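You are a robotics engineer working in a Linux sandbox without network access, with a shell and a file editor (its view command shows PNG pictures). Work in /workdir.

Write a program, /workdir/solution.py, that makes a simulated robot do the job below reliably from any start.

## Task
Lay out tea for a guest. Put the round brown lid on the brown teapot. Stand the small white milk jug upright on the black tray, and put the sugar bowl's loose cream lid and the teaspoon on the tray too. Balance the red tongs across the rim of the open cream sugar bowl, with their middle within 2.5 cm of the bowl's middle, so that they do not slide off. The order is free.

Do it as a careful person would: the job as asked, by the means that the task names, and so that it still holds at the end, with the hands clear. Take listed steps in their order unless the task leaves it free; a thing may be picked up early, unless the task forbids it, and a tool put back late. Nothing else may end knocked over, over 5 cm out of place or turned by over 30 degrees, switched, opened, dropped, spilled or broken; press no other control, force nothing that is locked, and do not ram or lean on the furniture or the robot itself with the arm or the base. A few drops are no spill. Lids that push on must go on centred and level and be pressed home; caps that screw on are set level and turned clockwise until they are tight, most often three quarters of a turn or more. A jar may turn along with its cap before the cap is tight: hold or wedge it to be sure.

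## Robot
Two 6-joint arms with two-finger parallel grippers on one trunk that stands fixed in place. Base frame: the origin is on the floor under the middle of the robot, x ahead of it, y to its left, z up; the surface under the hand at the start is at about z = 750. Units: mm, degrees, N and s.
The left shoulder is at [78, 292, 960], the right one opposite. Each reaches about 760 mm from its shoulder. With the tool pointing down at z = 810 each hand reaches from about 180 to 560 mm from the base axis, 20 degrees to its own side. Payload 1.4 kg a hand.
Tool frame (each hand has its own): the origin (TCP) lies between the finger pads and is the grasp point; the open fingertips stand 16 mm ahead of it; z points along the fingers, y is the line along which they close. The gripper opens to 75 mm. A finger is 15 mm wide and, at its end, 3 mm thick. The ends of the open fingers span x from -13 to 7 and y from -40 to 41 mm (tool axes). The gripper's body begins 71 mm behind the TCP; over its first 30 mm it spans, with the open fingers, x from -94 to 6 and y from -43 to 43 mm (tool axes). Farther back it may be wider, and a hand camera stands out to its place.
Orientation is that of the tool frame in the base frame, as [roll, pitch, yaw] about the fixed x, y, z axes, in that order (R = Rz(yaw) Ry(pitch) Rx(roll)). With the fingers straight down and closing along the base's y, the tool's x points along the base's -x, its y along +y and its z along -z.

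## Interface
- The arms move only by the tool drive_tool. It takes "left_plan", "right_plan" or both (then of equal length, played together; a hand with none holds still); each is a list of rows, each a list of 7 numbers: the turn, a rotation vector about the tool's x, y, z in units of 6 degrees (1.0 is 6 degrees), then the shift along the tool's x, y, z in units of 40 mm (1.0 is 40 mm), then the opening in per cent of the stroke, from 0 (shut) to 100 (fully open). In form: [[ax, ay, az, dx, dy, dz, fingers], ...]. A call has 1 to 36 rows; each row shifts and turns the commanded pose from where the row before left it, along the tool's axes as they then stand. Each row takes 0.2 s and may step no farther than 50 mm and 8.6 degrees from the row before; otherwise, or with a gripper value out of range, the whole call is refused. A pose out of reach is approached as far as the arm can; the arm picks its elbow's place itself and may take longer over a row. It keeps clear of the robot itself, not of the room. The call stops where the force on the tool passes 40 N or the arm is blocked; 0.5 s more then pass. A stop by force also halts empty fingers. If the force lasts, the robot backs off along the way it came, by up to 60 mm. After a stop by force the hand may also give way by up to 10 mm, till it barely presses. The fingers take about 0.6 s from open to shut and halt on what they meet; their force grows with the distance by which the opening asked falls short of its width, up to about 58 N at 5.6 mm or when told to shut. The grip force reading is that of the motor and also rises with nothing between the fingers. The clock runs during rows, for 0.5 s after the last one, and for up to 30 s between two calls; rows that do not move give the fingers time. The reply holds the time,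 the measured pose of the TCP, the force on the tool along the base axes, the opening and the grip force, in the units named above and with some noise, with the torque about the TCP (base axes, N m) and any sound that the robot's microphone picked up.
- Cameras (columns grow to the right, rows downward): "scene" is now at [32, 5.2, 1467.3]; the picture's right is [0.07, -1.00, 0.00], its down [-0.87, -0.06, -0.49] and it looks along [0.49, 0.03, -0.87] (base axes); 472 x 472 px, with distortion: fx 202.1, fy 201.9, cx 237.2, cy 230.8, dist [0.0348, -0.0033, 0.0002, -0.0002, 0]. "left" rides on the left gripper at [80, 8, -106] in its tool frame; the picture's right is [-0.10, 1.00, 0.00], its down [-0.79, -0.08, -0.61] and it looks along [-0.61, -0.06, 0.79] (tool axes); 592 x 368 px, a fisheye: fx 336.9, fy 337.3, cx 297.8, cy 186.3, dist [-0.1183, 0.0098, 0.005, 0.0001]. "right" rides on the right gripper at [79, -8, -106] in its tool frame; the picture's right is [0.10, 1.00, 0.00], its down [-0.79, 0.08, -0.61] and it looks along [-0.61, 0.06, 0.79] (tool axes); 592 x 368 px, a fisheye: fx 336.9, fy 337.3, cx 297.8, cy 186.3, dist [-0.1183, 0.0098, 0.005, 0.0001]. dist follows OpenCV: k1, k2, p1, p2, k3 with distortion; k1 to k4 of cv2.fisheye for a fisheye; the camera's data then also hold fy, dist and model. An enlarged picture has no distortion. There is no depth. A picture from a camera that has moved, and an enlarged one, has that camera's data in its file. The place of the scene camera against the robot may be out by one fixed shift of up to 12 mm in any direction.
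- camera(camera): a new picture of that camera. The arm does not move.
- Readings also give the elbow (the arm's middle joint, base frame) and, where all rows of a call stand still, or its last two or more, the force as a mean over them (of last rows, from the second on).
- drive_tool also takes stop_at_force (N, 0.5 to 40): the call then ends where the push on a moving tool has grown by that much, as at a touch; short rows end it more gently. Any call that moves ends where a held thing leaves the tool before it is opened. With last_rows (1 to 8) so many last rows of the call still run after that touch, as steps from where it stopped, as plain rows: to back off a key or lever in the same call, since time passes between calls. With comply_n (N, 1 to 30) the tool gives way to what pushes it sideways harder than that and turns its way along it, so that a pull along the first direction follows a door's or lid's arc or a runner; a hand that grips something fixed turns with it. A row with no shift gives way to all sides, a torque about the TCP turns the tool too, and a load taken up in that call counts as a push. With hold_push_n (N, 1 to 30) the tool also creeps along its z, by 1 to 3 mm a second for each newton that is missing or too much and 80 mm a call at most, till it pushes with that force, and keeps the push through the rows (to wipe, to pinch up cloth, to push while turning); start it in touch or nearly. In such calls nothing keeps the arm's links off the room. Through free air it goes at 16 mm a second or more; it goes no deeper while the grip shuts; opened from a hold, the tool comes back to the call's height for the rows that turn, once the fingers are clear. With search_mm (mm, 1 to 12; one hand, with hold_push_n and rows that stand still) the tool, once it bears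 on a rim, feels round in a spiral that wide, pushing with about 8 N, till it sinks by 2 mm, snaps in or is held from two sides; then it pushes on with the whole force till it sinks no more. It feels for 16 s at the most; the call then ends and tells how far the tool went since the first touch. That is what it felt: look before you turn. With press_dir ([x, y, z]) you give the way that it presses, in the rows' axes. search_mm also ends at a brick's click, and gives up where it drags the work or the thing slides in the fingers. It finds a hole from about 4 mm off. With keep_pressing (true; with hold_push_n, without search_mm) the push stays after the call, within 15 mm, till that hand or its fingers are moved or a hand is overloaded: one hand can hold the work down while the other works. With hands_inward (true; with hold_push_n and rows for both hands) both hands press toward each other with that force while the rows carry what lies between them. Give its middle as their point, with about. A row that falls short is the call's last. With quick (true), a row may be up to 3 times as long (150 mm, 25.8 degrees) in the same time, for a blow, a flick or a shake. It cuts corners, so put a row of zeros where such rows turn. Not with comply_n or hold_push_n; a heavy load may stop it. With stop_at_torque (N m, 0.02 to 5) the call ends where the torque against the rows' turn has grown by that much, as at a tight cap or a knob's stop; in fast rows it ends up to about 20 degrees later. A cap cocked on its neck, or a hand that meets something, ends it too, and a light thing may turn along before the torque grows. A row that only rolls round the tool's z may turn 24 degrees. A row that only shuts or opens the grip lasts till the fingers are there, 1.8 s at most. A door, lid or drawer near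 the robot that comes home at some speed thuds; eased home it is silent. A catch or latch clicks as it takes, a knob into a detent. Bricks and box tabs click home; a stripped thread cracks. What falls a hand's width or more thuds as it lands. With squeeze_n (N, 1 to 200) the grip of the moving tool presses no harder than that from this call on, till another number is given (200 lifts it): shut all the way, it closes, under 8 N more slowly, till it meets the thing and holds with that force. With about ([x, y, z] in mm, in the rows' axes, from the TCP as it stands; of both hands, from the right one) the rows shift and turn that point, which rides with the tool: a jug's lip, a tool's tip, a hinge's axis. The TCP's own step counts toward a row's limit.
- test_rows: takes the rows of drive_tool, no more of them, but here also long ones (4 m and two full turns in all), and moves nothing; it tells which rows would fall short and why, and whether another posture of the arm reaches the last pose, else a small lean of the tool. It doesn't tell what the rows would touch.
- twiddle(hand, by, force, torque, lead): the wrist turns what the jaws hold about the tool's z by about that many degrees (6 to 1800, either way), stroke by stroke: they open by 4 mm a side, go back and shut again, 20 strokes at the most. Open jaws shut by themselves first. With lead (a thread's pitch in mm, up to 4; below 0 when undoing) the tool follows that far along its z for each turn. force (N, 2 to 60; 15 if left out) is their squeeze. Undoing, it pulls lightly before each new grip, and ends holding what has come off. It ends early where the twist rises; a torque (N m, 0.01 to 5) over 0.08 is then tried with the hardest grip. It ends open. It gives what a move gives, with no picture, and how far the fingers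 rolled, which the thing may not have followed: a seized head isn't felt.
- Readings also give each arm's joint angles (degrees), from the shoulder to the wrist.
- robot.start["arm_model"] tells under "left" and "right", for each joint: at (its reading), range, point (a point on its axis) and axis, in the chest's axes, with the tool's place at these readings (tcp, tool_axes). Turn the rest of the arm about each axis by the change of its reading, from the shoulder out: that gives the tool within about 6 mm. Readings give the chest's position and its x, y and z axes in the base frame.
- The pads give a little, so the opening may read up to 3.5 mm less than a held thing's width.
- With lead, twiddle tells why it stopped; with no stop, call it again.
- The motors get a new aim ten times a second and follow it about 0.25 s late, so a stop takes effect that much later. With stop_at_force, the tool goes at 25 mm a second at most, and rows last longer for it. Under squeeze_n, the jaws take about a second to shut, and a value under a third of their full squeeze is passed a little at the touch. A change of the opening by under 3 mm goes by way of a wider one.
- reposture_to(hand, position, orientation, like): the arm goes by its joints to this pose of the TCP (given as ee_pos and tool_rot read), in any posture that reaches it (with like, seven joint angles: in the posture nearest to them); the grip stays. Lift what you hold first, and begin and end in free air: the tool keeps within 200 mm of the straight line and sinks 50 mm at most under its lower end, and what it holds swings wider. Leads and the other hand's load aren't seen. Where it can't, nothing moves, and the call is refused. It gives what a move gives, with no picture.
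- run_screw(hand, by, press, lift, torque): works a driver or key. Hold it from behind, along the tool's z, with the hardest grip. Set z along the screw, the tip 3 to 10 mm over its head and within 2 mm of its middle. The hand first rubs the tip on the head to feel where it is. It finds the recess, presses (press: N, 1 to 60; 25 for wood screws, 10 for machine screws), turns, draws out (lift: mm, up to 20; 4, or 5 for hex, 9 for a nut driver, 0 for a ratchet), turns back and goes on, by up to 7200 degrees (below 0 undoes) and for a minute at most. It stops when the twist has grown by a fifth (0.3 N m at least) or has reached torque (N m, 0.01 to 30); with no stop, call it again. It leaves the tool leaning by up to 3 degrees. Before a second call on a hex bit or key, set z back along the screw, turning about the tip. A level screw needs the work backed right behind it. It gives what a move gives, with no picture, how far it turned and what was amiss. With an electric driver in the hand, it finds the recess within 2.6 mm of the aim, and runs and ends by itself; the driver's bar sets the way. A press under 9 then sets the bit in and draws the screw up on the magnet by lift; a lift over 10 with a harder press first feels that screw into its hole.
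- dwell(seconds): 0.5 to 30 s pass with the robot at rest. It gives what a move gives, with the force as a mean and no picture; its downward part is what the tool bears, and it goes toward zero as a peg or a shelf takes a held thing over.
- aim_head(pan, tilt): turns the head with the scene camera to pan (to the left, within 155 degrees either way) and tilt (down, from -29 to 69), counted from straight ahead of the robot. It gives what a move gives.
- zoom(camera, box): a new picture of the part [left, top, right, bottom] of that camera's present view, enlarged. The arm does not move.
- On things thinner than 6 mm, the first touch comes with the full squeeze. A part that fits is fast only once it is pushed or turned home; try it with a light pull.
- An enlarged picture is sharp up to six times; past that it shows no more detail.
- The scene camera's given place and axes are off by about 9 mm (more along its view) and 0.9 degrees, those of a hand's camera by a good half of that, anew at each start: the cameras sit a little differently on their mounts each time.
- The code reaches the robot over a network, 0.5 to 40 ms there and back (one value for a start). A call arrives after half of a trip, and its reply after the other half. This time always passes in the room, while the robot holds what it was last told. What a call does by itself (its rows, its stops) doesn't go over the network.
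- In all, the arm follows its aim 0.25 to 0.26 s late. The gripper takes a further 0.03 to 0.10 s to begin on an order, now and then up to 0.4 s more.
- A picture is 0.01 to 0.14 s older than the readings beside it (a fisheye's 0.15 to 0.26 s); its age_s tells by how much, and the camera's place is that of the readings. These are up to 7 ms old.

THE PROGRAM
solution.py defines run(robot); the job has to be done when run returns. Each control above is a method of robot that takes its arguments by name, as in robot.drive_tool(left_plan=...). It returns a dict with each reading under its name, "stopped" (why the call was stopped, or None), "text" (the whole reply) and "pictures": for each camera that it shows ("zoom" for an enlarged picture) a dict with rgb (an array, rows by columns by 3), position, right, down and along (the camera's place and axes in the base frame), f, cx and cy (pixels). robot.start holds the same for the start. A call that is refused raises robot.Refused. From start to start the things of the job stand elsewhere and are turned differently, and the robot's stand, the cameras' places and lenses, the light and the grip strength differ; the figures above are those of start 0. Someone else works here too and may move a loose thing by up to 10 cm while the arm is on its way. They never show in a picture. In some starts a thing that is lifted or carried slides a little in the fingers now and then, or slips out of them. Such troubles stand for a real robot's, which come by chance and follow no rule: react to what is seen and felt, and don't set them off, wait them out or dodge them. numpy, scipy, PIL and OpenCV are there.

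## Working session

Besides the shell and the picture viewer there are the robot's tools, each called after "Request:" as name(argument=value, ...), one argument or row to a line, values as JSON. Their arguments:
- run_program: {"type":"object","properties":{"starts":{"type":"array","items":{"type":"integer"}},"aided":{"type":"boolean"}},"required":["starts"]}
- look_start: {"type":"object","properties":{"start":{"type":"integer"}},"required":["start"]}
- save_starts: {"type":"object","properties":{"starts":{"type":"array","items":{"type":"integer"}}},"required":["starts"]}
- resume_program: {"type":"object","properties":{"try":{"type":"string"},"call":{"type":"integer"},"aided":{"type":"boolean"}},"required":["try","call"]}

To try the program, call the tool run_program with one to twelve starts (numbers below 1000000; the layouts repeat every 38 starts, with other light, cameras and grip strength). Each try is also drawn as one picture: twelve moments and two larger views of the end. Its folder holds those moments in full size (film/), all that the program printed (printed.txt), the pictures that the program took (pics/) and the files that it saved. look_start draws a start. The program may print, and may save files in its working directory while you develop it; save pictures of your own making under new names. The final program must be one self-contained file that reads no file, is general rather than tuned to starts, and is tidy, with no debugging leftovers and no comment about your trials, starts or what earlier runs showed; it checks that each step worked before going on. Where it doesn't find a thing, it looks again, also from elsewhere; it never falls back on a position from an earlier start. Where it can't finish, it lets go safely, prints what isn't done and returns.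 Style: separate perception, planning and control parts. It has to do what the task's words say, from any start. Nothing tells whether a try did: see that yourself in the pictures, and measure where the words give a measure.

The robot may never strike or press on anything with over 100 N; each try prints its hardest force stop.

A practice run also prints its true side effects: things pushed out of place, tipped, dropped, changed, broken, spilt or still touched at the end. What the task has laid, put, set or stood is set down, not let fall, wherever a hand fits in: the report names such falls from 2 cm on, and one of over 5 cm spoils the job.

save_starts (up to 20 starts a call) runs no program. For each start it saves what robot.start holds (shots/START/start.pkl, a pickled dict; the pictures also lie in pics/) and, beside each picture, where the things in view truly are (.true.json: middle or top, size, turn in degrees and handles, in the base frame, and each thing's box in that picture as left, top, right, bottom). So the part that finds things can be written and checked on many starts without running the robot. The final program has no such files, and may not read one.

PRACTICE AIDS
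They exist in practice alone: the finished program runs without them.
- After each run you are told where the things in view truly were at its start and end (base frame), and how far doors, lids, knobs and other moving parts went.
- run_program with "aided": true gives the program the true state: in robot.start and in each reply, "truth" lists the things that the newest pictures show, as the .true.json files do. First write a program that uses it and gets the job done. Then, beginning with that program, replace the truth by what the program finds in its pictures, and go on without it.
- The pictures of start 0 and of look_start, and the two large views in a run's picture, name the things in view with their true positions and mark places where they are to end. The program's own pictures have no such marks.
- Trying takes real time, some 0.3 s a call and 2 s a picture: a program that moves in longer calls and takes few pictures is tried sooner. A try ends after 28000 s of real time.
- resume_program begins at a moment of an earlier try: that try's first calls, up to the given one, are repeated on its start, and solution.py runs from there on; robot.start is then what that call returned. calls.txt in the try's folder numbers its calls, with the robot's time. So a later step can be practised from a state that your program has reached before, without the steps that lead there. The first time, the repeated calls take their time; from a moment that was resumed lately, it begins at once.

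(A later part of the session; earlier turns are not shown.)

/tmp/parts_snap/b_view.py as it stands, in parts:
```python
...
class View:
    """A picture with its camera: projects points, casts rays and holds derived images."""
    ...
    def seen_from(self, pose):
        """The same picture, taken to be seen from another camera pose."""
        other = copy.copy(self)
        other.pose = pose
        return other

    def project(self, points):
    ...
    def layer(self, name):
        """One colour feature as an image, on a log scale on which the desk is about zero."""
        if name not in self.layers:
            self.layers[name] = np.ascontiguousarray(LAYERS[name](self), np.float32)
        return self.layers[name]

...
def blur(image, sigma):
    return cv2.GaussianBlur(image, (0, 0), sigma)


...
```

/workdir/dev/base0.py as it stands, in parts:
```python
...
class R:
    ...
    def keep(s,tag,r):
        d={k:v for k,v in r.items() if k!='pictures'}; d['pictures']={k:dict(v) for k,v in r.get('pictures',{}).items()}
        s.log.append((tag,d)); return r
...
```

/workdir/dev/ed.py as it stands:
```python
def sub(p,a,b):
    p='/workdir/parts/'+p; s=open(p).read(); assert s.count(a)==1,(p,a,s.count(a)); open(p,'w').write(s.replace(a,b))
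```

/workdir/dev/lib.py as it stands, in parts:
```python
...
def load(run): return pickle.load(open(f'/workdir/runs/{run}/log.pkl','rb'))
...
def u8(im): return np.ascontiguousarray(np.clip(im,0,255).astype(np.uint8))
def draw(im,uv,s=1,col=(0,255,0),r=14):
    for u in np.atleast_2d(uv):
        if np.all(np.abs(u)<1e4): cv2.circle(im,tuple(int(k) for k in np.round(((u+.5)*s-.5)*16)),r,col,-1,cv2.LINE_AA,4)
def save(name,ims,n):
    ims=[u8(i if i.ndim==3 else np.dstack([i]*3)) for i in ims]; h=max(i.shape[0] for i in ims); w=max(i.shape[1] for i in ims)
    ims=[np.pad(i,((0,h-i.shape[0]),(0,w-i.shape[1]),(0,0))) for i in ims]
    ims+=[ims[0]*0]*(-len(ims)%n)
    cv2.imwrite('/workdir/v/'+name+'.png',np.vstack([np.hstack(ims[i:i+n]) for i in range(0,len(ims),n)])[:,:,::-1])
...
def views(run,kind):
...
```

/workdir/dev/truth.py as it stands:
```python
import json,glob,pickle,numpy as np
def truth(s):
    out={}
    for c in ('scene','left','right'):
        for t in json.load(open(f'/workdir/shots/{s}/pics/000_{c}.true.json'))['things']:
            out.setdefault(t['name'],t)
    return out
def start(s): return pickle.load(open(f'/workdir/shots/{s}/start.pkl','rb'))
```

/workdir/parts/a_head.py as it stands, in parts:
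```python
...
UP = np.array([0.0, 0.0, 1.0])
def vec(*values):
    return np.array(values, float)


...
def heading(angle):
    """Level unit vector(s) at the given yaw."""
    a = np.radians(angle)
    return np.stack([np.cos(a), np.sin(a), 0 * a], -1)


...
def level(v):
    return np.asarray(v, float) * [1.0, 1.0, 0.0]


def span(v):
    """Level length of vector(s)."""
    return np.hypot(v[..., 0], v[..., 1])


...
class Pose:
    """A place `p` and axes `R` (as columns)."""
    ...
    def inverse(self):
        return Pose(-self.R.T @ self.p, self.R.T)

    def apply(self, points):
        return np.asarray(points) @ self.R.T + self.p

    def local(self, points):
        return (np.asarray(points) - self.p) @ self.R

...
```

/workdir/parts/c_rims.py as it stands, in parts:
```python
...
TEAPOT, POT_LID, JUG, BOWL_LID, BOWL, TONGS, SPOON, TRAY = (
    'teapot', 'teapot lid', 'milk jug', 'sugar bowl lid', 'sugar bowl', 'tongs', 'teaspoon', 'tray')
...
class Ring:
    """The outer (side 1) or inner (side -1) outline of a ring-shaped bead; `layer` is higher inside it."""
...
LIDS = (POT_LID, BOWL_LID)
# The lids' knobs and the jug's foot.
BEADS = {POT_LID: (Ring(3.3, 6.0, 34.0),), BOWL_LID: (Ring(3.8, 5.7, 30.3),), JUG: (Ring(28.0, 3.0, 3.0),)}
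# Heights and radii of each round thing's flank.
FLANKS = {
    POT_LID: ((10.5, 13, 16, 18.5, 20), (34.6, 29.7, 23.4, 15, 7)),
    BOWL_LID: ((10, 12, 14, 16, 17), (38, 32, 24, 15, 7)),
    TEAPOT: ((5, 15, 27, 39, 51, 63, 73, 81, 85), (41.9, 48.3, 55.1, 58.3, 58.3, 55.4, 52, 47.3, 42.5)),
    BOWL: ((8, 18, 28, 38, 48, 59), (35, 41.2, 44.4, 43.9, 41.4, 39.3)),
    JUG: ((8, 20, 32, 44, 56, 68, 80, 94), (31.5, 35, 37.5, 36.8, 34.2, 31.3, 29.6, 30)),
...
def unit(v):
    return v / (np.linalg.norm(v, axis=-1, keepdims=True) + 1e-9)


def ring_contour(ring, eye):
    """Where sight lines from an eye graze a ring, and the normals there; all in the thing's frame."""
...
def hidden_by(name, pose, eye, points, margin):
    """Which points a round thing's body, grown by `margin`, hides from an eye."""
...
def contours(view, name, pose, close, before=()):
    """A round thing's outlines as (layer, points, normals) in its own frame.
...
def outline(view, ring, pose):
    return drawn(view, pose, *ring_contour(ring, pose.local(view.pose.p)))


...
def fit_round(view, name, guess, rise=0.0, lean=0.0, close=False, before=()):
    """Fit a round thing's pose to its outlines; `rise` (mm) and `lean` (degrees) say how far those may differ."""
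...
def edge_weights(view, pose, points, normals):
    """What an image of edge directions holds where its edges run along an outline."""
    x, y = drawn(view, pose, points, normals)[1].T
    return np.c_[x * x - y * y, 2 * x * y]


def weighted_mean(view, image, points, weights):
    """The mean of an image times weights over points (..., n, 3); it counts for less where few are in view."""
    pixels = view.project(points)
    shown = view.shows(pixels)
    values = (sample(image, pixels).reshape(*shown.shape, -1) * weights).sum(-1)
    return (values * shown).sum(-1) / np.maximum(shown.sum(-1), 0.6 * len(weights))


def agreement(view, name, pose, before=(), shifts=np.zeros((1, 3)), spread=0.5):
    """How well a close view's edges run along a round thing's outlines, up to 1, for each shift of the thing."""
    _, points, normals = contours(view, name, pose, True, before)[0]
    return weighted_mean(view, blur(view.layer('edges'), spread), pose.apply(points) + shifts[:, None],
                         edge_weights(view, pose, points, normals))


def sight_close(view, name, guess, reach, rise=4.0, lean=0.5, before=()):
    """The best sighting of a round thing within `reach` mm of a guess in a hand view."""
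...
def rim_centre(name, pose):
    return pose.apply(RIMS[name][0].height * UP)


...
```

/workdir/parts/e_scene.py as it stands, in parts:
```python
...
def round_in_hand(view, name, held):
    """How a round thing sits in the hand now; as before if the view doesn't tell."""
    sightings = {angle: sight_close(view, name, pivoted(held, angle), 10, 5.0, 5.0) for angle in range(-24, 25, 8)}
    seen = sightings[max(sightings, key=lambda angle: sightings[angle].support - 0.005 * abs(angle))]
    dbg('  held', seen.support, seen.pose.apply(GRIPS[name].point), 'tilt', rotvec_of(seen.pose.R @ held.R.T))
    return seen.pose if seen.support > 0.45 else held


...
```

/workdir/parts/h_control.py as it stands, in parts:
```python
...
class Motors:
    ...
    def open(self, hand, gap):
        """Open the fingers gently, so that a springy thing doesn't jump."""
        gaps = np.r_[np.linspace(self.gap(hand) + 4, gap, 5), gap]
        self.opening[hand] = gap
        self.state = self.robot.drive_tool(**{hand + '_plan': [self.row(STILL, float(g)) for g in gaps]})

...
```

View /workdir/v/a.png

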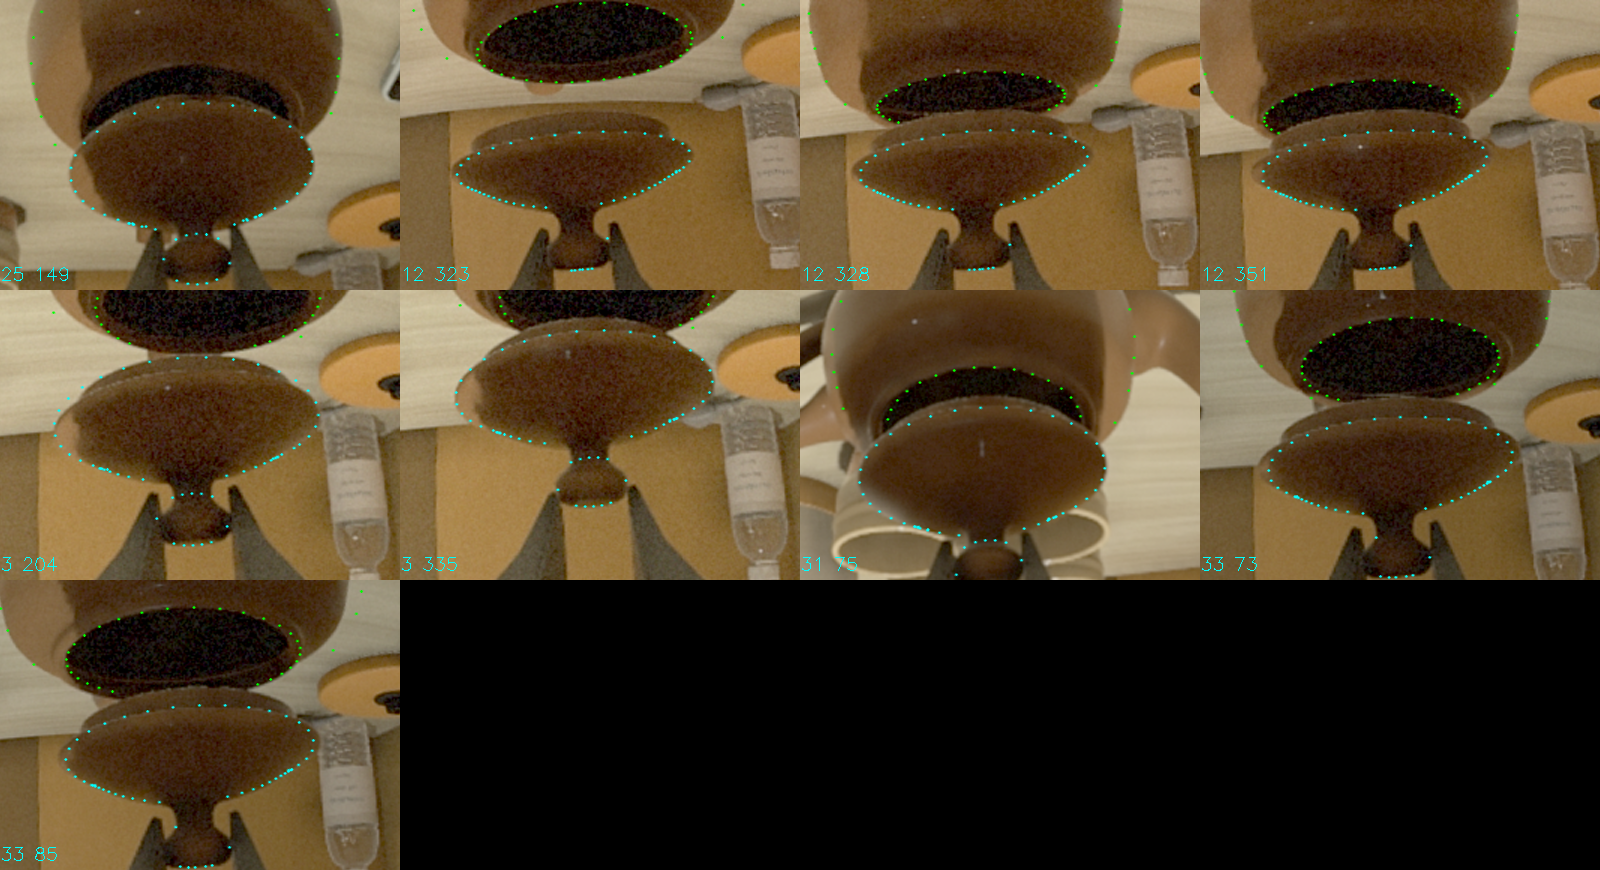

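```bash
cd /workdir/dev; cat > t40.py <<'E'
from lib import *
# cache seat looks
D=[]
for run in sys.argv[1:]:
    for o in views(run,'hand'):
        if o['load']!=POT_LID or span(o['tool'].p-o['things'][TEAPOT].p)>50: continue
        v=o['view']; T={t['name']:t for t in o['truth']}
        true=vec(*T[POT_LID]['centre'])-vec(*T[TEAPOT]['centre'])-2.8*heading(T[TEAPOT]['yaw'])+[0,0,797-839.3-12]
        D.append(dict(run=run,i=o['i'],rgb=v.rgb.astype(np.uint8),valid=v.valid,pose=(v.pose.p,v.pose.R),focal=v.focal,centre=v.centre,dist=v.dist,tool=(o['tool'].p,o['tool'].R),held=o['held'],pot=(o['things'][TEAPOT].p,o['things'][TEAPOT].R),true=true,tilt=T[POT_LID].get('tilt')))
old=pickle.load(open('/tmp/seat.pkl','rb')) if os.path.exists('/tmp/seat.pkl') else []
pickle.dump([d for d in old if d['run'] not in sys.argv[1:]]+D,open('/tmp/seat.pkl','wb')); print(len(D))
E
cat >> lib.py <<'E'
def seats():
    for d in pickle.load(open('/tmp/seat.pkl','rb')):
        p,R=d['pose']; v=View(dict(rgb=d['rgb'],position=p,right=R[:,0],down=R[:,1],along=R[:,2],f=d['focal'][0],fy=d['focal'][1],cx=d['centre'][0],cy=d['centre'][1],dist=d['dist'],model='fisheye')); v.valid=d['valid']
        yield dict(d,view=v,tool=Pose(*d['tool']),held=Pose(*d['held']),pot=Pose(*d['pot']))
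E
python3 t40.py $(ls ../runs | grep -E '^(018|020)')
cat > t41.py <<'E'
from lib import *
ims=[]
want={('020_start33',77),('018_start5',73),('020_start12',365),('018_start15',74),('020_start31',72),('020_start34',71)}
for o in seats():
    if (o['run'],o['i']) not in want: continue
    v=o['view']
    lid=o['tool']@round_in_hand(v.seen_from(o['tool'].inverse()@v.pose),POT_LID,o['held'])
    s=sight_close(v,TEAPOT,o['pot'],16,4.0,.5,[(POT_LID,lid)])
    im=u8((cv2.GaussianBlur(v.rgb,(0,0),.7)/160)**.6*255); S=2.6
    im=cv2.resize(im,None,fx=S,fy=S,interpolation=cv2.INTER_CUBIC)
    draw(im,v.project(s.pose.apply(contours(v,TEAPOT,s.pose,True,[(POT_LID,lid)])[0][1]))[::2],S,r=12); draw(im,v.project(lid.apply(contours(v,POT_LID,lid,True)[0][1]))[::2],S,(0,255,255),r=12)
    c=(v.project(lid.p)*S).astype(int); ims.append(im[:520,max(c[0]-290,0):c[0]+290])
save('a',ims,3)
E
python3 t41.py
```

```text
54
```

View /workdir/v/a.png

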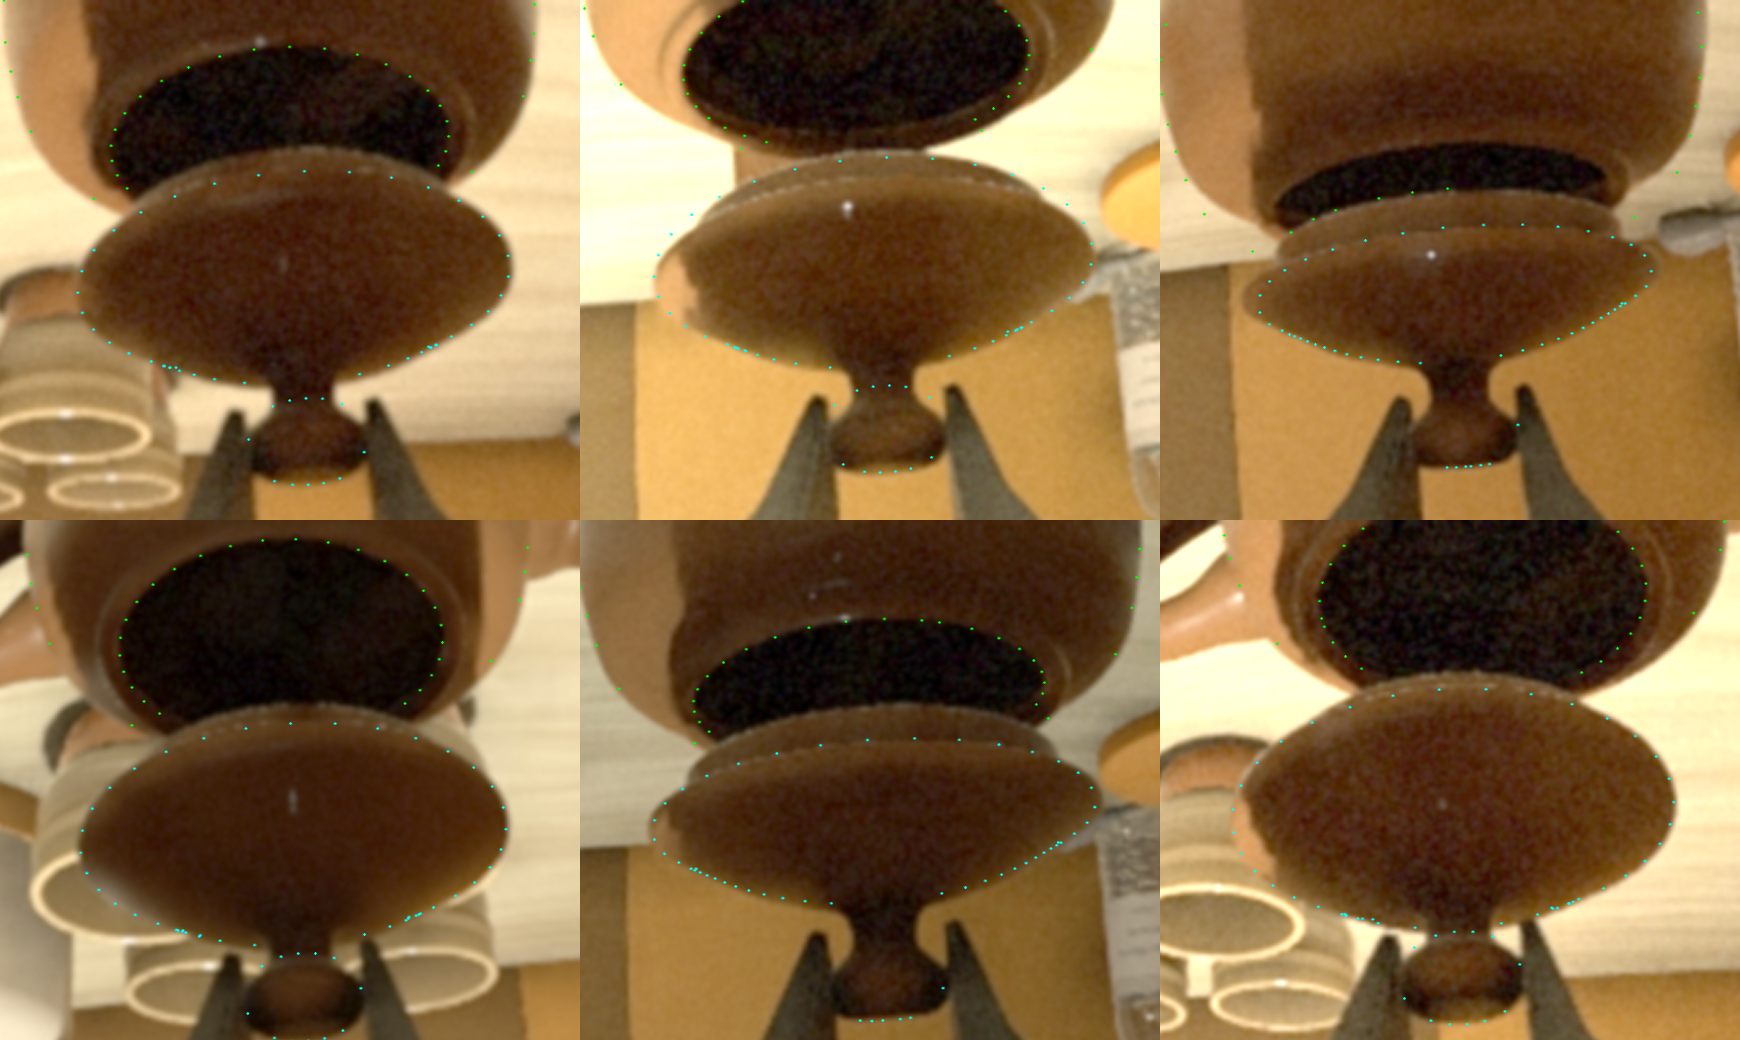

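```bash
cd /workdir/dev; cat > t42.py <<'E'
from lib import *
A=[];B=[]
rs=np.arange(28,34.1,.5); hs=np.arange(-1,3.1,.5); rp=np.arange(33,42.1,1); hp=np.arange(83,92.1,1)
for o in seats():
    v=o['view']; pitch=np.degrees(np.arccos(-o['tool'].R[2,2]))
    lid=o['tool']@round_in_hand(v.seen_from(o['tool'].inverse()@v.pose),POT_LID,o['held'])
    s=sight_close(v,TEAPOT,o['pot'],16,4.0,.5,[(POT_LID,lid)])
    e=lid.apply(8*UP)-rim_centre(TEAPOT,s.pose)-o['true']
    if np.linalg.norm(e)>2.5 or pitch<33: continue
    E=blur(v.layer('edges'),.5)
    def sc(name,pose,ring,near,before=()):
        eye=pose.local(v.pose.p); p,n=ring_contour(ring,eye)
        c=(unit(level(p))@unit(level(eye))); keep=c>.2 if near else c<-.3
        for b in before: keep&=~hidden_by(*b,v.pose.p,pose.apply(p),1.5)
        if keep.sum()<4: return 0
        return weighted_mean(v,E,pose.apply(p[keep])[None],edge_weights(v,pose,p[keep],n[keep]))[0]*keep.sum()/30
    A.append([[sc(POT_LID,lid,Ring(r,1,h),True) for r in rs] for h in hs])
    B.append([[sc(TEAPOT,s.pose,Ring(r,2,h),False,[(POT_LID,lid)]) for r in rp] for h in hp])
print(len(A)); print(rs); print(np.c_[hs,np.mean(A,0)]); print(rp); print(np.c_[hp,np.mean(B,0)])
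E
python3 t42.py
```

```text
15
[28.  28.5 29.  29.5 30.  30.5 31.  31.5 32.  32.5 33.  33.5 34. ]
[[-1.    0.61  0.67  0.69  0.68  0.64  0.56  0.44  0.29  0.13  0.02 -0.03 -0.05 -0.05]
 [-0.5   0.55  0.62  0.67  0.69  0.67  0.63  0.56  0.45  0.3   0.15  0.04 -0.02 -0.04]
 [ 0.    0.48  0.55  0.62  0.67  0.68  0.67  0.63  0.56  0.45  0.31  0.17  0.06 -0.  ]
 [ 0.5   0.43  0.49  0.56  0.62  0.67  0.68  0.66  0.62  0.56  0.45  0.32  0.19  0.08]
 [ 1.    0.39  0.44  0.5   0.56  0.62  0.66  0.67  0.66  0.62  0.56  0.45  0.32  0.19]
 [ 1.5   0.36  0.4   0.44  0.49  0.55  0.61  0.65  0.67  0.66  0.63  0.56  0.45  0.32]
 [ 2.    0.35  0.38  0.42  0.46  0.5   0.55  0.6   0.65  0.67  0.66  0.63  0.55  0.44]
 [ 2.5   0.32  0.36  0.4   0.44  0.48  0.51  0.54  0.59  0.64  0.67  0.66  0.62  0.54]
 [ 3.    0.3   0.34  0.37  0.42  0.46  0.5   0.52  0.54  0.59  0.64  0.67  0.66  0.61]]
[33. 34. 35. 36. 37. 38. 39. 40. 41. 42.]
[[83.    0.05  0.05  0.04  0.04  0.06  0.07  0.07  0.09  0.1   0.11]
 [84.    0.05  0.04  0.04  0.05  0.06  0.06  0.07  0.07  0.09  0.09]
 [85.    0.04  0.04  0.04  0.05  0.06  0.06  0.06  0.05  0.07  0.08]
 [86.    0.04  0.04  0.05  0.06  0.06  0.06  0.05  0.05  0.05  0.05]
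 [87.    0.04  0.05  0.06  0.06  0.05  0.05  0.05  0.05  0.04  0.04]
 [88.    0.05  0.05  0.05  0.05  0.05  0.04  0.04  0.04  0.04  0.03]
 [89.    0.04  0.05  0.05  0.04  0.04  0.04  0.03  0.03  0.03  0.02]
 [90.    0.04  0.04  0.04  0.03  0.03  0.03  0.03  0.03  0.02  0.01]
 [91.    0.04  0.04  0.03  0.03  0.03  0.03  0.02  0.02  0.01  0.  ]
 [92.    0.03  0.03  0.03  0.03  0.02  0.02  0.01  0.01  0.    0.  ]]
```

```bash
cd /workdir/dev; python3 - <<'E'
from ed import sub
sub('c_rims.py',"""# The lids' knobs and the jug's foot.
BEADS = {POT_LID: (Ring(3.3, 6.0, 34.0),),""","""# The lids' knobs and skirt, the jug's foot and the teapot's neck.
BEADS = {POT_LID: (Ring(3.3, 6.0, 34.0), Ring(30.6, 1.0, 0.8)),""")
E
cat > t42.py <<'E'
from lib import *
B=[];ims=[]
rp=np.arange(33,42.1,1); hp=np.arange(83,92.1,1)
for o in seats():
    v=o['view']; pitch=np.degrees(np.arccos(-o['tool'].R[2,2]))
    if pitch<44 : continue
    lid=o['tool']@round_in_hand(v.seen_from(o['tool'].inverse()@v.pose),POT_LID,o['held'])
    pot=Pose(lid.apply(8*UP)-o['true']-89.3*UP,o['pot'].R)
    im=u8((cv2.GaussianBlur(v.rgb,(0,0),.7)/160)**.6*255); S=2
    im=cv2.resize(im,None,fx=S,fy=S,interpolation=cv2.INTER_CUBIC)
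    draw(im,v.project(pot.apply(contours(v,TEAPOT,pot,True,[(POT_LID,lid)])[0][1]))[::2],S,r=12); draw(im,v.project(lid.apply(contours(v,POT_LID,lid,True)[0][1]))[::2],S,(0,255,255),r=12)
    draw(im,outline(v,Ring(35,2.5,88),pot)[0][::2],S,(255,0,0),r=12)
    c=(v.project(lid.p)*S).astype(int); im=u8(im[:400,max(c[0]-220,0):c[0]+220]); cv2.putText(im,'%s %d'%(o['run'][9:],o['i']),(0,390),0,.6,(0,255,255)); ims.append(im)
save('a',ims[:16:1][:16],4)
E
python3 t42.py
```

```text
(no output)
```

View /workdir/v/a.png

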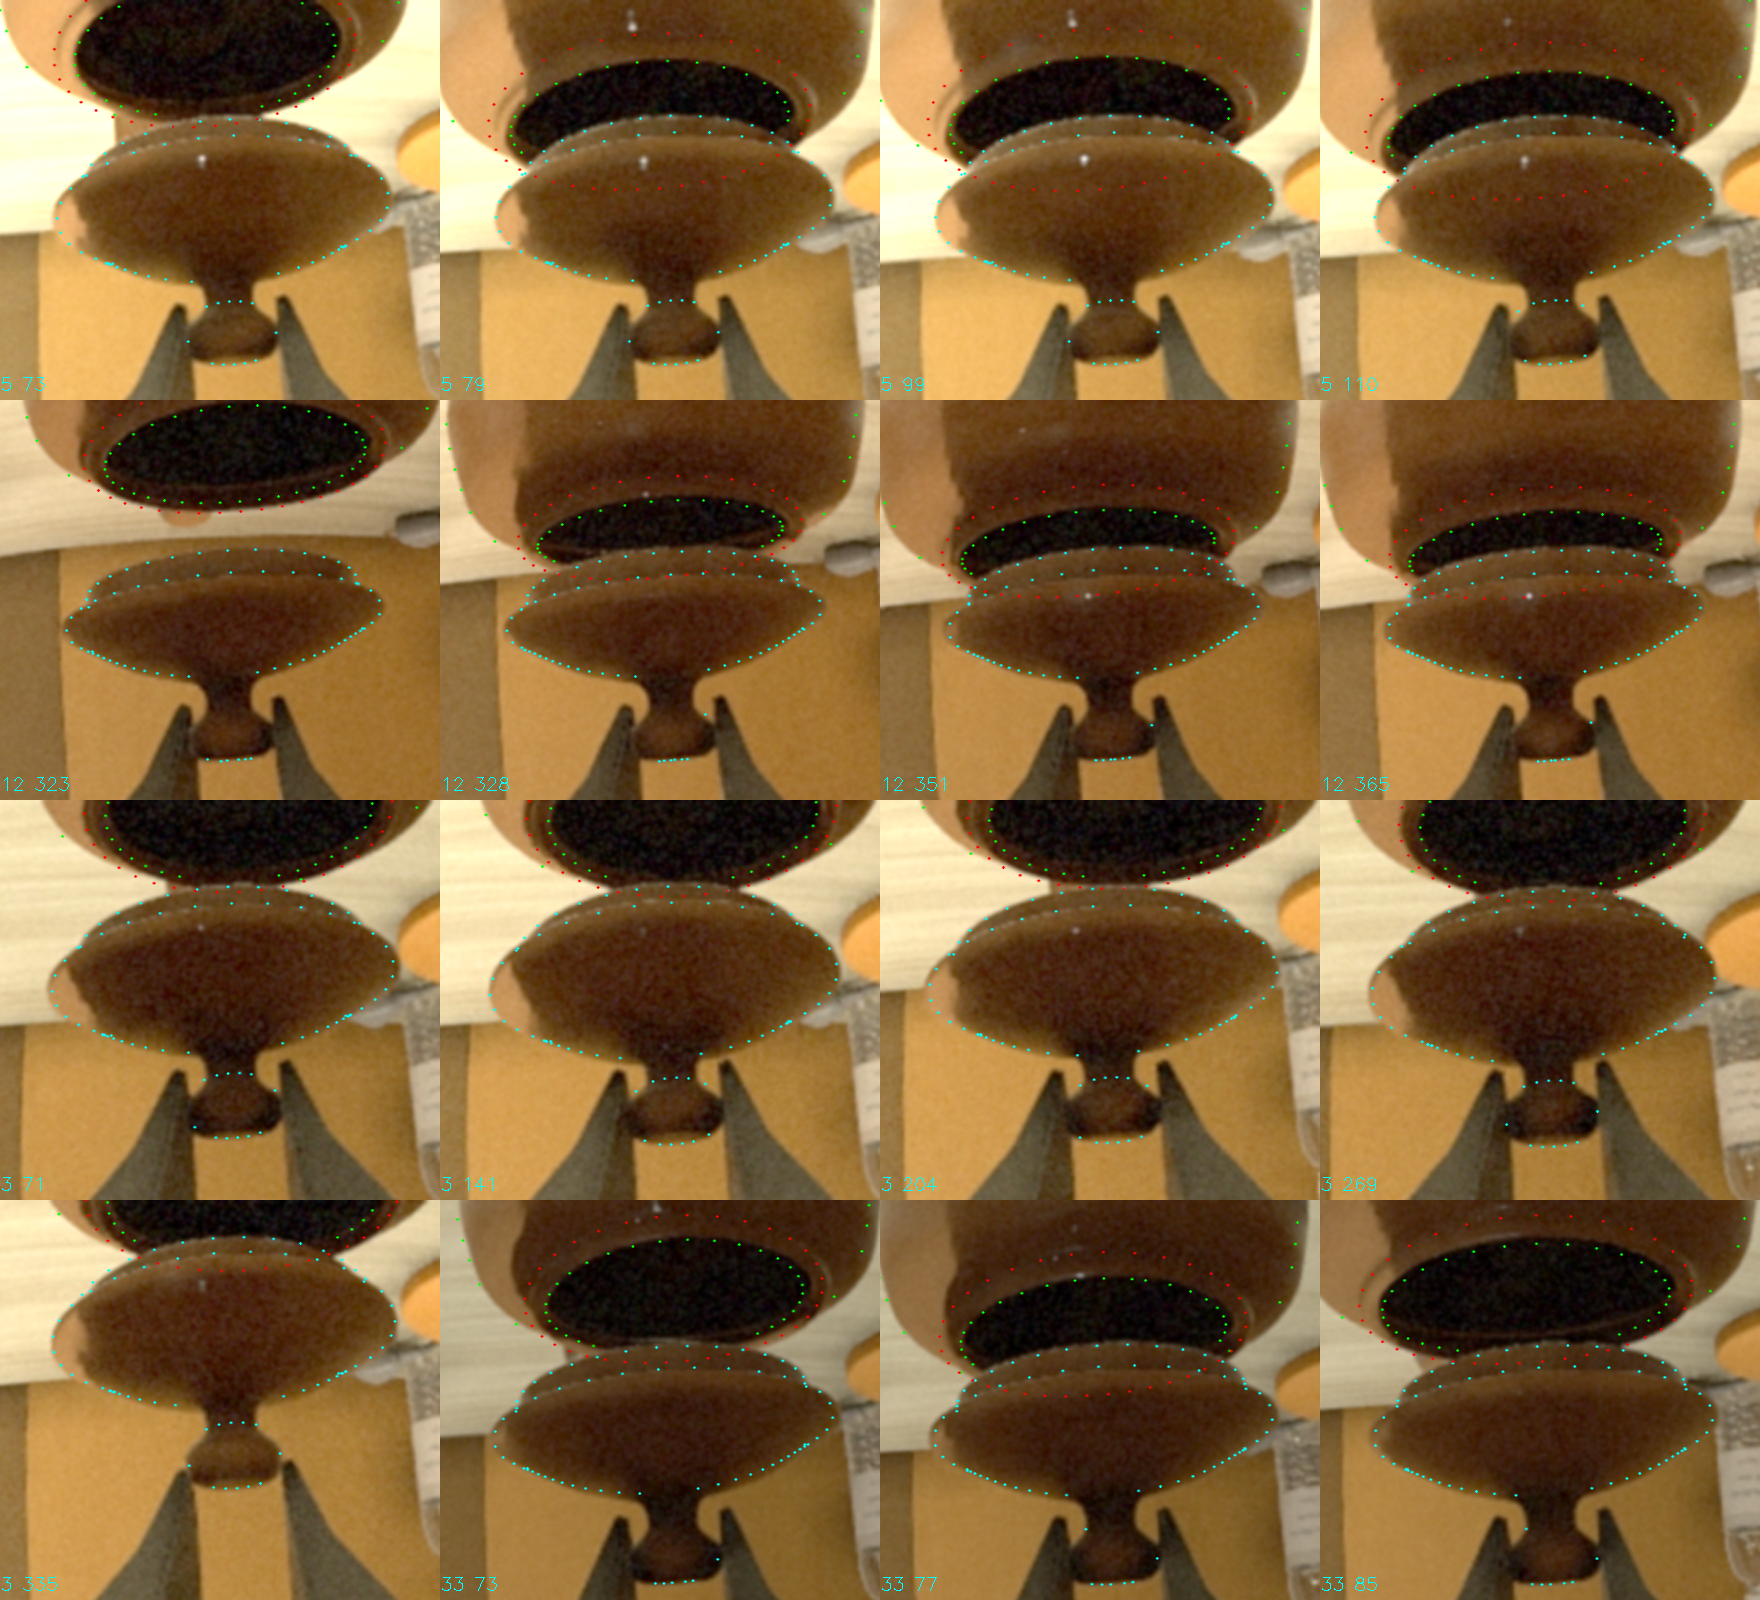

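```bash
cd /workdir/dev; cat > t43.py <<'E'
from lib import *
import copy
def ev(label,verbose=False):
    E=[]
    for o in S:
        v=o['view']
        lid=o['lid']
        s=sight_close(v,TEAPOT,o['pot'],16,4.0,.5,[(POT_LID,lid)])
        e=lid.apply(8*UP)-rim_centre(TEAPOT,s.pose)-o['true']; a=unit(level(o['tool'].R[:,2]))
        E.append((np.degrees(np.arccos(-o['tool'].R[2,2])),s.support,e@a,e@np.cross(UP,a),e[2]))
        if verbose and (abs(E[-1][2])>2 or s.support<.55): print('   ',o['run'],o['i'],np.round(E[-1],2))
    E=np.array(E); hi=E[:,0]>42
    print(label,'low: mean',E[~hi,1:].mean(0),'sd',E[~hi,1:].std(0),'| high: mean',E[hi,1:].mean(0),'sd',E[hi,1:].std(0),'n>2.5',(abs(E[:,2])>2.5).sum())
S=list(seats())
for o in S: o['lid']=o['tool']@round_in_hand(o['view'].seen_from(o['tool'].inverse()@o['view'].pose),POT_LID,o['held'])
if __name__=='__main__':
    ev('skirt only',1)
    BEADS[TEAPOT]=(Ring(35,2.5,88),); ev('whole lip',1)
    _rc=ring_contour
    def ring_contour(ring,eye):
        p,n=_rc(ring,eye)
        if ring is BEADS[TEAPOT][0]:
            k=unit(level(p))@unit(level(eye))<0; return p[k],n[k]
        return p,n
    ev('far lip',1)
E
time python3 t43.py
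```

```text
    018_start5 73 [45.76  0.8   4.86 -1.76 -3.52]
    020_start12 323 [54.88  0.7  13.56 -1.58 -7.39]
    020_start12 328 [54.5   0.75  3.48 -1.16 -0.74]
    020_start12 351 [52.23  0.78  4.82 -0.99 -1.51]
    020_start12 365 [52.26  0.75  3.21 -0.75 -0.92]
    020_start3 71 [44.68  0.43 -4.35 -0.83 -0.4 ]
    020_start3 141 [44.97  0.42 -0.47 -0.46 -3.35]
    020_start3 204 [49.25  0.49 12.51 -0.82 -9.17]
    020_start3 269 [44.99  0.44  2.75  0.42 -5.38]
    020_start3 335 [49.86  0.27  5.78 -2.36 -6.86]
    020_start31 75 [31.8   0.8  -3.95 -0.3   3.92]
    020_start33 73 [47.22  0.74  2.96 -1.64 -1.7 ]
    020_start33 77 [46.72  0.77  2.53 -1.46 -1.22]
    020_start33 85 [50.96  0.7  10.71 -2.81 -4.97]
    020_start33 108 [47.32  0.81  4.05 -1.16 -0.91]
skirt only low: mean [ 0.77 -0.33 -0.27  0.19] sd [0.08 0.93 0.44 0.87] | high: mean [ 0.67  4.11 -1.25 -2.99] sd [0.18 4.42 0.71 2.69] n>2.5 14
    018_start25 149 [35.68  0.74 -5.93  0.15 -3.11]
    018_start25 161 [34.68  0.79 -5.8  -0.01 -2.65]
    018_start6 87 [29.13  0.59 -2.21 -0.36  1.25]
    020_start10 96 [29.05  0.68 -7.12 -0.81 -2.59]
    020_start12 328 [54.5   0.58  3.2  -1.09 -0.44]
    020_start12 351 [52.23  0.59  4.49 -0.97 -1.19]
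    020_start12 365 [52.26  0.56  2.87 -0.7  -0.65]
    020_start3 71 [44.68  0.43 -7.1  -0.04  1.41]
    020_start3 141 [44.97  0.45 -4.73  0.96  0.27]
    020_start3 204 [49.25  0.46 -0.39  1.11 -1.65]
    020_start3 269 [44.99  0.42  6.5  -2.7  -5.23]
    020_start3 335 [49.86  0.26  1.72  1.02 -3.22]
    020_start31 75 [31.8   0.66 -3.63 -0.04  3.62]
    020_start31 86 [ 35.45   0.77 -10.03   0.78   0.35]
    020_start31 97 [34.95  0.71 -3.2   0.23  2.4 ]
    020_start33 73 [47.22  0.62  2.4  -1.54 -1.05]
    020_start33 77 [46.72  0.6   2.38 -1.44 -1.08]
    020_start33 85 [50.96  0.59  3.3  -0.61 -0.38]
    020_start33 108 [47.32  0.61  3.78 -1.17 -0.7 ]
    020_start34 76 [34.3   0.55 -0.21  0.14 -0.16]
    020_start36 87 [29.16  0.73 -9.38  0.11  1.29]
whole lip low: mean [ 0.66 -1.69 -0.22  0.47] sd [0.07 2.6  0.45 1.36] | high: mean [ 0.55  1.47 -0.77 -0.92] sd [0.11 3.13 0.99 1.45] n>2.5 15
    018_start25 149 [35.68  0.74 -5.93  0.15 -3.11]
    018_start25 161 [34.68  0.79 -5.8  -0.01 -2.65]
    018_start6 87 [29.13  0.59 -2.21 -0.36  1.25]
    020_start10 96 [29.05  0.68 -7.12 -0.81 -2.59]
    020_start12 328 [54.5   0.58  3.2  -1.09 -0.44]
    020_start12 351 [52.23  0.59  4.49 -0.97 -1.19]
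    020_start12 365 [52.26  0.56  2.87 -0.7  -0.65]
    020_start3 71 [44.68  0.43 -7.1  -0.04  1.41]
    020_start3 141 [44.97  0.45 -4.73  0.96  0.27]
    020_start3 204 [49.25  0.46 -0.39  1.11 -1.65]
    020_start3 269 [44.99  0.42  6.5  -2.7  -5.23]
    020_start3 335 [49.86  0.26  1.72  1.02 -3.22]
    020_start31 75 [31.8   0.66 -3.63 -0.04  3.62]
    020_start31 86 [ 35.45   0.77 -10.03   0.78   0.35]
    020_start31 97 [34.95  0.71 -3.2   0.23  2.4 ]
    020_start33 73 [47.22  0.62  2.4  -1.54 -1.05]
    020_start33 77 [46.72  0.6   2.38 -1.44 -1.08]
    020_start33 85 [50.96  0.59  3.3  -0.61 -0.38]
    020_start33 108 [47.32  0.61  3.78 -1.17 -0.7 ]
    020_start34 76 [34.3   0.55 -0.21  0.14 -0.16]
    020_start36 87 [29.16  0.73 -9.38  0.11  1.29]
far lip low: mean [ 0.66 -1.69 -0.22  0.47] sd [0.07 2.6  0.45 1.36] | high: mean [ 0.55  1.47 -0.77 -0.92] sd [0.11 3.13 0.99 1.45] n>2.5 15
real	0m34.060s
user	0m31.145s
sys	0m2.601s
```

```bash
cd /workdir/dev; cat > t44.py <<'E'
from t43 import *
import lib
_rc=lib.ring_contour
def rc(ring,eye):
    p,n=_rc(ring,eye)
    if ring is BEADS[TEAPOT][0]:
        k=unit(level(p))@unit(level(eye))<LIM; return p[k],n[k]
    return p,n
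lib.ring_contour=rc
BEADS[TEAPOT]=(Ring(35,2.5,88),)
LIM=-.5; ev('far lip .5',1)
_fc=lib.flank_contour
def fc(flank,eye):
    p,n=_fc(flank,eye)
    return (np.r_[p,p],np.r_[n,n]) if flank is FLANKS[TEAPOT] else (p,n)
lib.flank_contour=fc; ev('far lip + double flank',1)
E
time python3 t44.py
```

```text
    018_start5 73 [45.76  0.76  3.15 -1.21 -0.94]
    020_start12 323 [54.88  0.65 10.07 -3.3  -4.8 ]
    020_start12 328 [54.5   0.75  3.48 -1.16 -0.74]
    020_start12 351 [52.23  0.78  4.82 -0.99 -1.51]
    020_start12 365 [52.26  0.75  3.21 -0.75 -0.92]
    020_start3 71 [44.68  0.45 -4.42 -0.81 -0.38]
    020_start3 141 [44.97  0.41 -3.08  0.45 -1.9 ]
    020_start3 204 [49.25  0.47 10.78 -1.19 -8.39]
    020_start3 269 [44.99  0.48  9.82  1.85 -6.17]
    020_start3 335 [49.86  0.27 11.37 -1.36 -9.91]
    020_start31 75 [31.8   0.8  -3.95 -0.3   3.92]
    020_start33 73 [47.22  0.75  2.87 -1.63 -1.42]
    020_start33 77 [46.72  0.77  2.53 -1.46 -1.22]
    020_start33 85 [50.96  0.69 10.67 -2.83 -4.89]
    020_start33 108 [47.32  0.81  4.05 -1.16 -0.91]
far lip .5 low: mean [ 0.77 -0.33 -0.27  0.19] sd [0.07 0.93 0.44 0.86] | high: mean [ 0.66  4.28 -1.14 -2.76] sd [0.17 4.63 1.09 2.87] n>2.5 15
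    018_start5 73 [45.76  0.69  2.81 -1.11 -0.23]
    020_start12 323 [54.88  0.63  8.2  -2.43 -4.36]
    020_start12 328 [54.5   0.79  3.44 -1.17 -0.68]
    020_start12 351 [52.23  0.82  4.78 -1.   -1.45]
    020_start12 365 [52.26  0.8   3.25 -0.76 -0.94]
    020_start3 71 [44.68  0.39 -5.61 -0.63  0.44]
    020_start3 141 [44.97  0.34 -9.27 -0.57  1.41]
    020_start3 204 [ 49.25   0.39 -12.36   1.16   3.99]
    020_start3 269 [44.99  0.38 -2.69  0.95 -1.96]
    020_start3 335 [49.86  0.17 -2.72  2.03 -0.53]
    020_start31 75 [31.8   0.78 -4.33 -0.48  4.14]
    020_start31 97 [34.95  0.8  -2.5   0.21  1.54]
    020_start33 73 [47.22  0.79  3.   -1.65 -1.54]
    020_start33 77 [46.72  0.8   2.52 -1.45 -1.22]
    020_start33 85 [50.96  0.69  4.32 -0.77 -1.1 ]
    020_start33 108 [47.32  0.81  4.05 -1.16 -0.93]
far lip + double flank low: mean [ 0.76 -0.39 -0.29  0.19] sd [0.1  0.99 0.42 0.89] | high: mean [ 0.65  0.44 -0.73 -0.7 ] sd [0.22 5.19 1.09 1.63] n>2.5 15
real	0m30.318s
user	0m27.854s
sys	0m2.288s
```

```bash
cd /workdir/dev; cat > t45.py <<'E'
from t43 import *
import lib
H=[o for o in S if np.degrees(np.arccos(-o['tool'].R[2,2]))>38 and o['run']!='020_start3']
for o in H: o['s']=sight_close(o['view'],TEAPOT,o['pot'],16,4.0,.5,[(POT_LID,o['lid'])])
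H=[o for o in H if np.linalg.norm(o['lid'].apply(8*UP)-rim_centre(TEAPOT,o['s'].pose)-o['true'])<5.5]
print(len(H))
for r,h in [(r,h) for h in (0,.8,1.6) for r in (29.4,30,30.6,31.2)]:
    BEADS[POT_LID]=(BEADS[POT_LID][0],Ring(r,1,h)); E=[]
    for o in H:
        v=o['view']; f=fit_round(v,POT_LID,o['lid'],5,5,True); a=unit(level(o['tool'].R[:,2]))
        e=f.pose.apply(8*UP)-rim_centre(TEAPOT,o['s'].pose)-o['true']
        E.append((f.support,agreement(v,POT_LID,f.pose)[0],e@a,e[2],np.degrees(np.arccos(f.pose.R[2,2]))-o['tilt']))
    print(r,h,np.mean(E,0),np.std(E,0)[2])
E
time python3 t45.py
```

```text
11
29.4 0 [ 0.59  0.68  0.9  -0.65 -0.2 ] 1.3594780915471505
30 0 [ 0.63  0.67  1.85 -0.78 -0.51] 1.7075421886431106
30.6 0 [ 0.66  0.67  2.94 -0.89 -0.82] 2.218021654828266
31.2 0 [ 0.67  0.66  3.91 -1.02 -0.82] 2.5998296342954186
29.4 0.8 [ 0.62  0.66  1.04 -0.68 -0.1 ] 1.2442480737926498
30 0.8 [ 0.61  0.66  1.17 -0.71 -0.12] 1.596132537936907
30.6 0.8 [ 0.61  0.65  1.93 -0.82 -0.46] 1.6934715465346166
31.2 0.8 [ 0.62  0.65  2.99 -0.95 -0.77] 2.1754949779764807
29.4 1.6 [ 0.59  0.62  2.2  -0.77 -0.26] 2.349067032292232
30 1.6 [ 0.61  0.63  1.32 -0.69 -0.19] 1.929814800319651
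30.6 1.6 [ 0.59  0.64  1.59 -0.75 -0.29] 2.1269964731394966
31.2 1.6 [ 0.6   0.64  2.33 -0.88 -0.29] 2.3195365515468067
real	0m26.042s
user	0m23.937s
sys	0m1.998s
```

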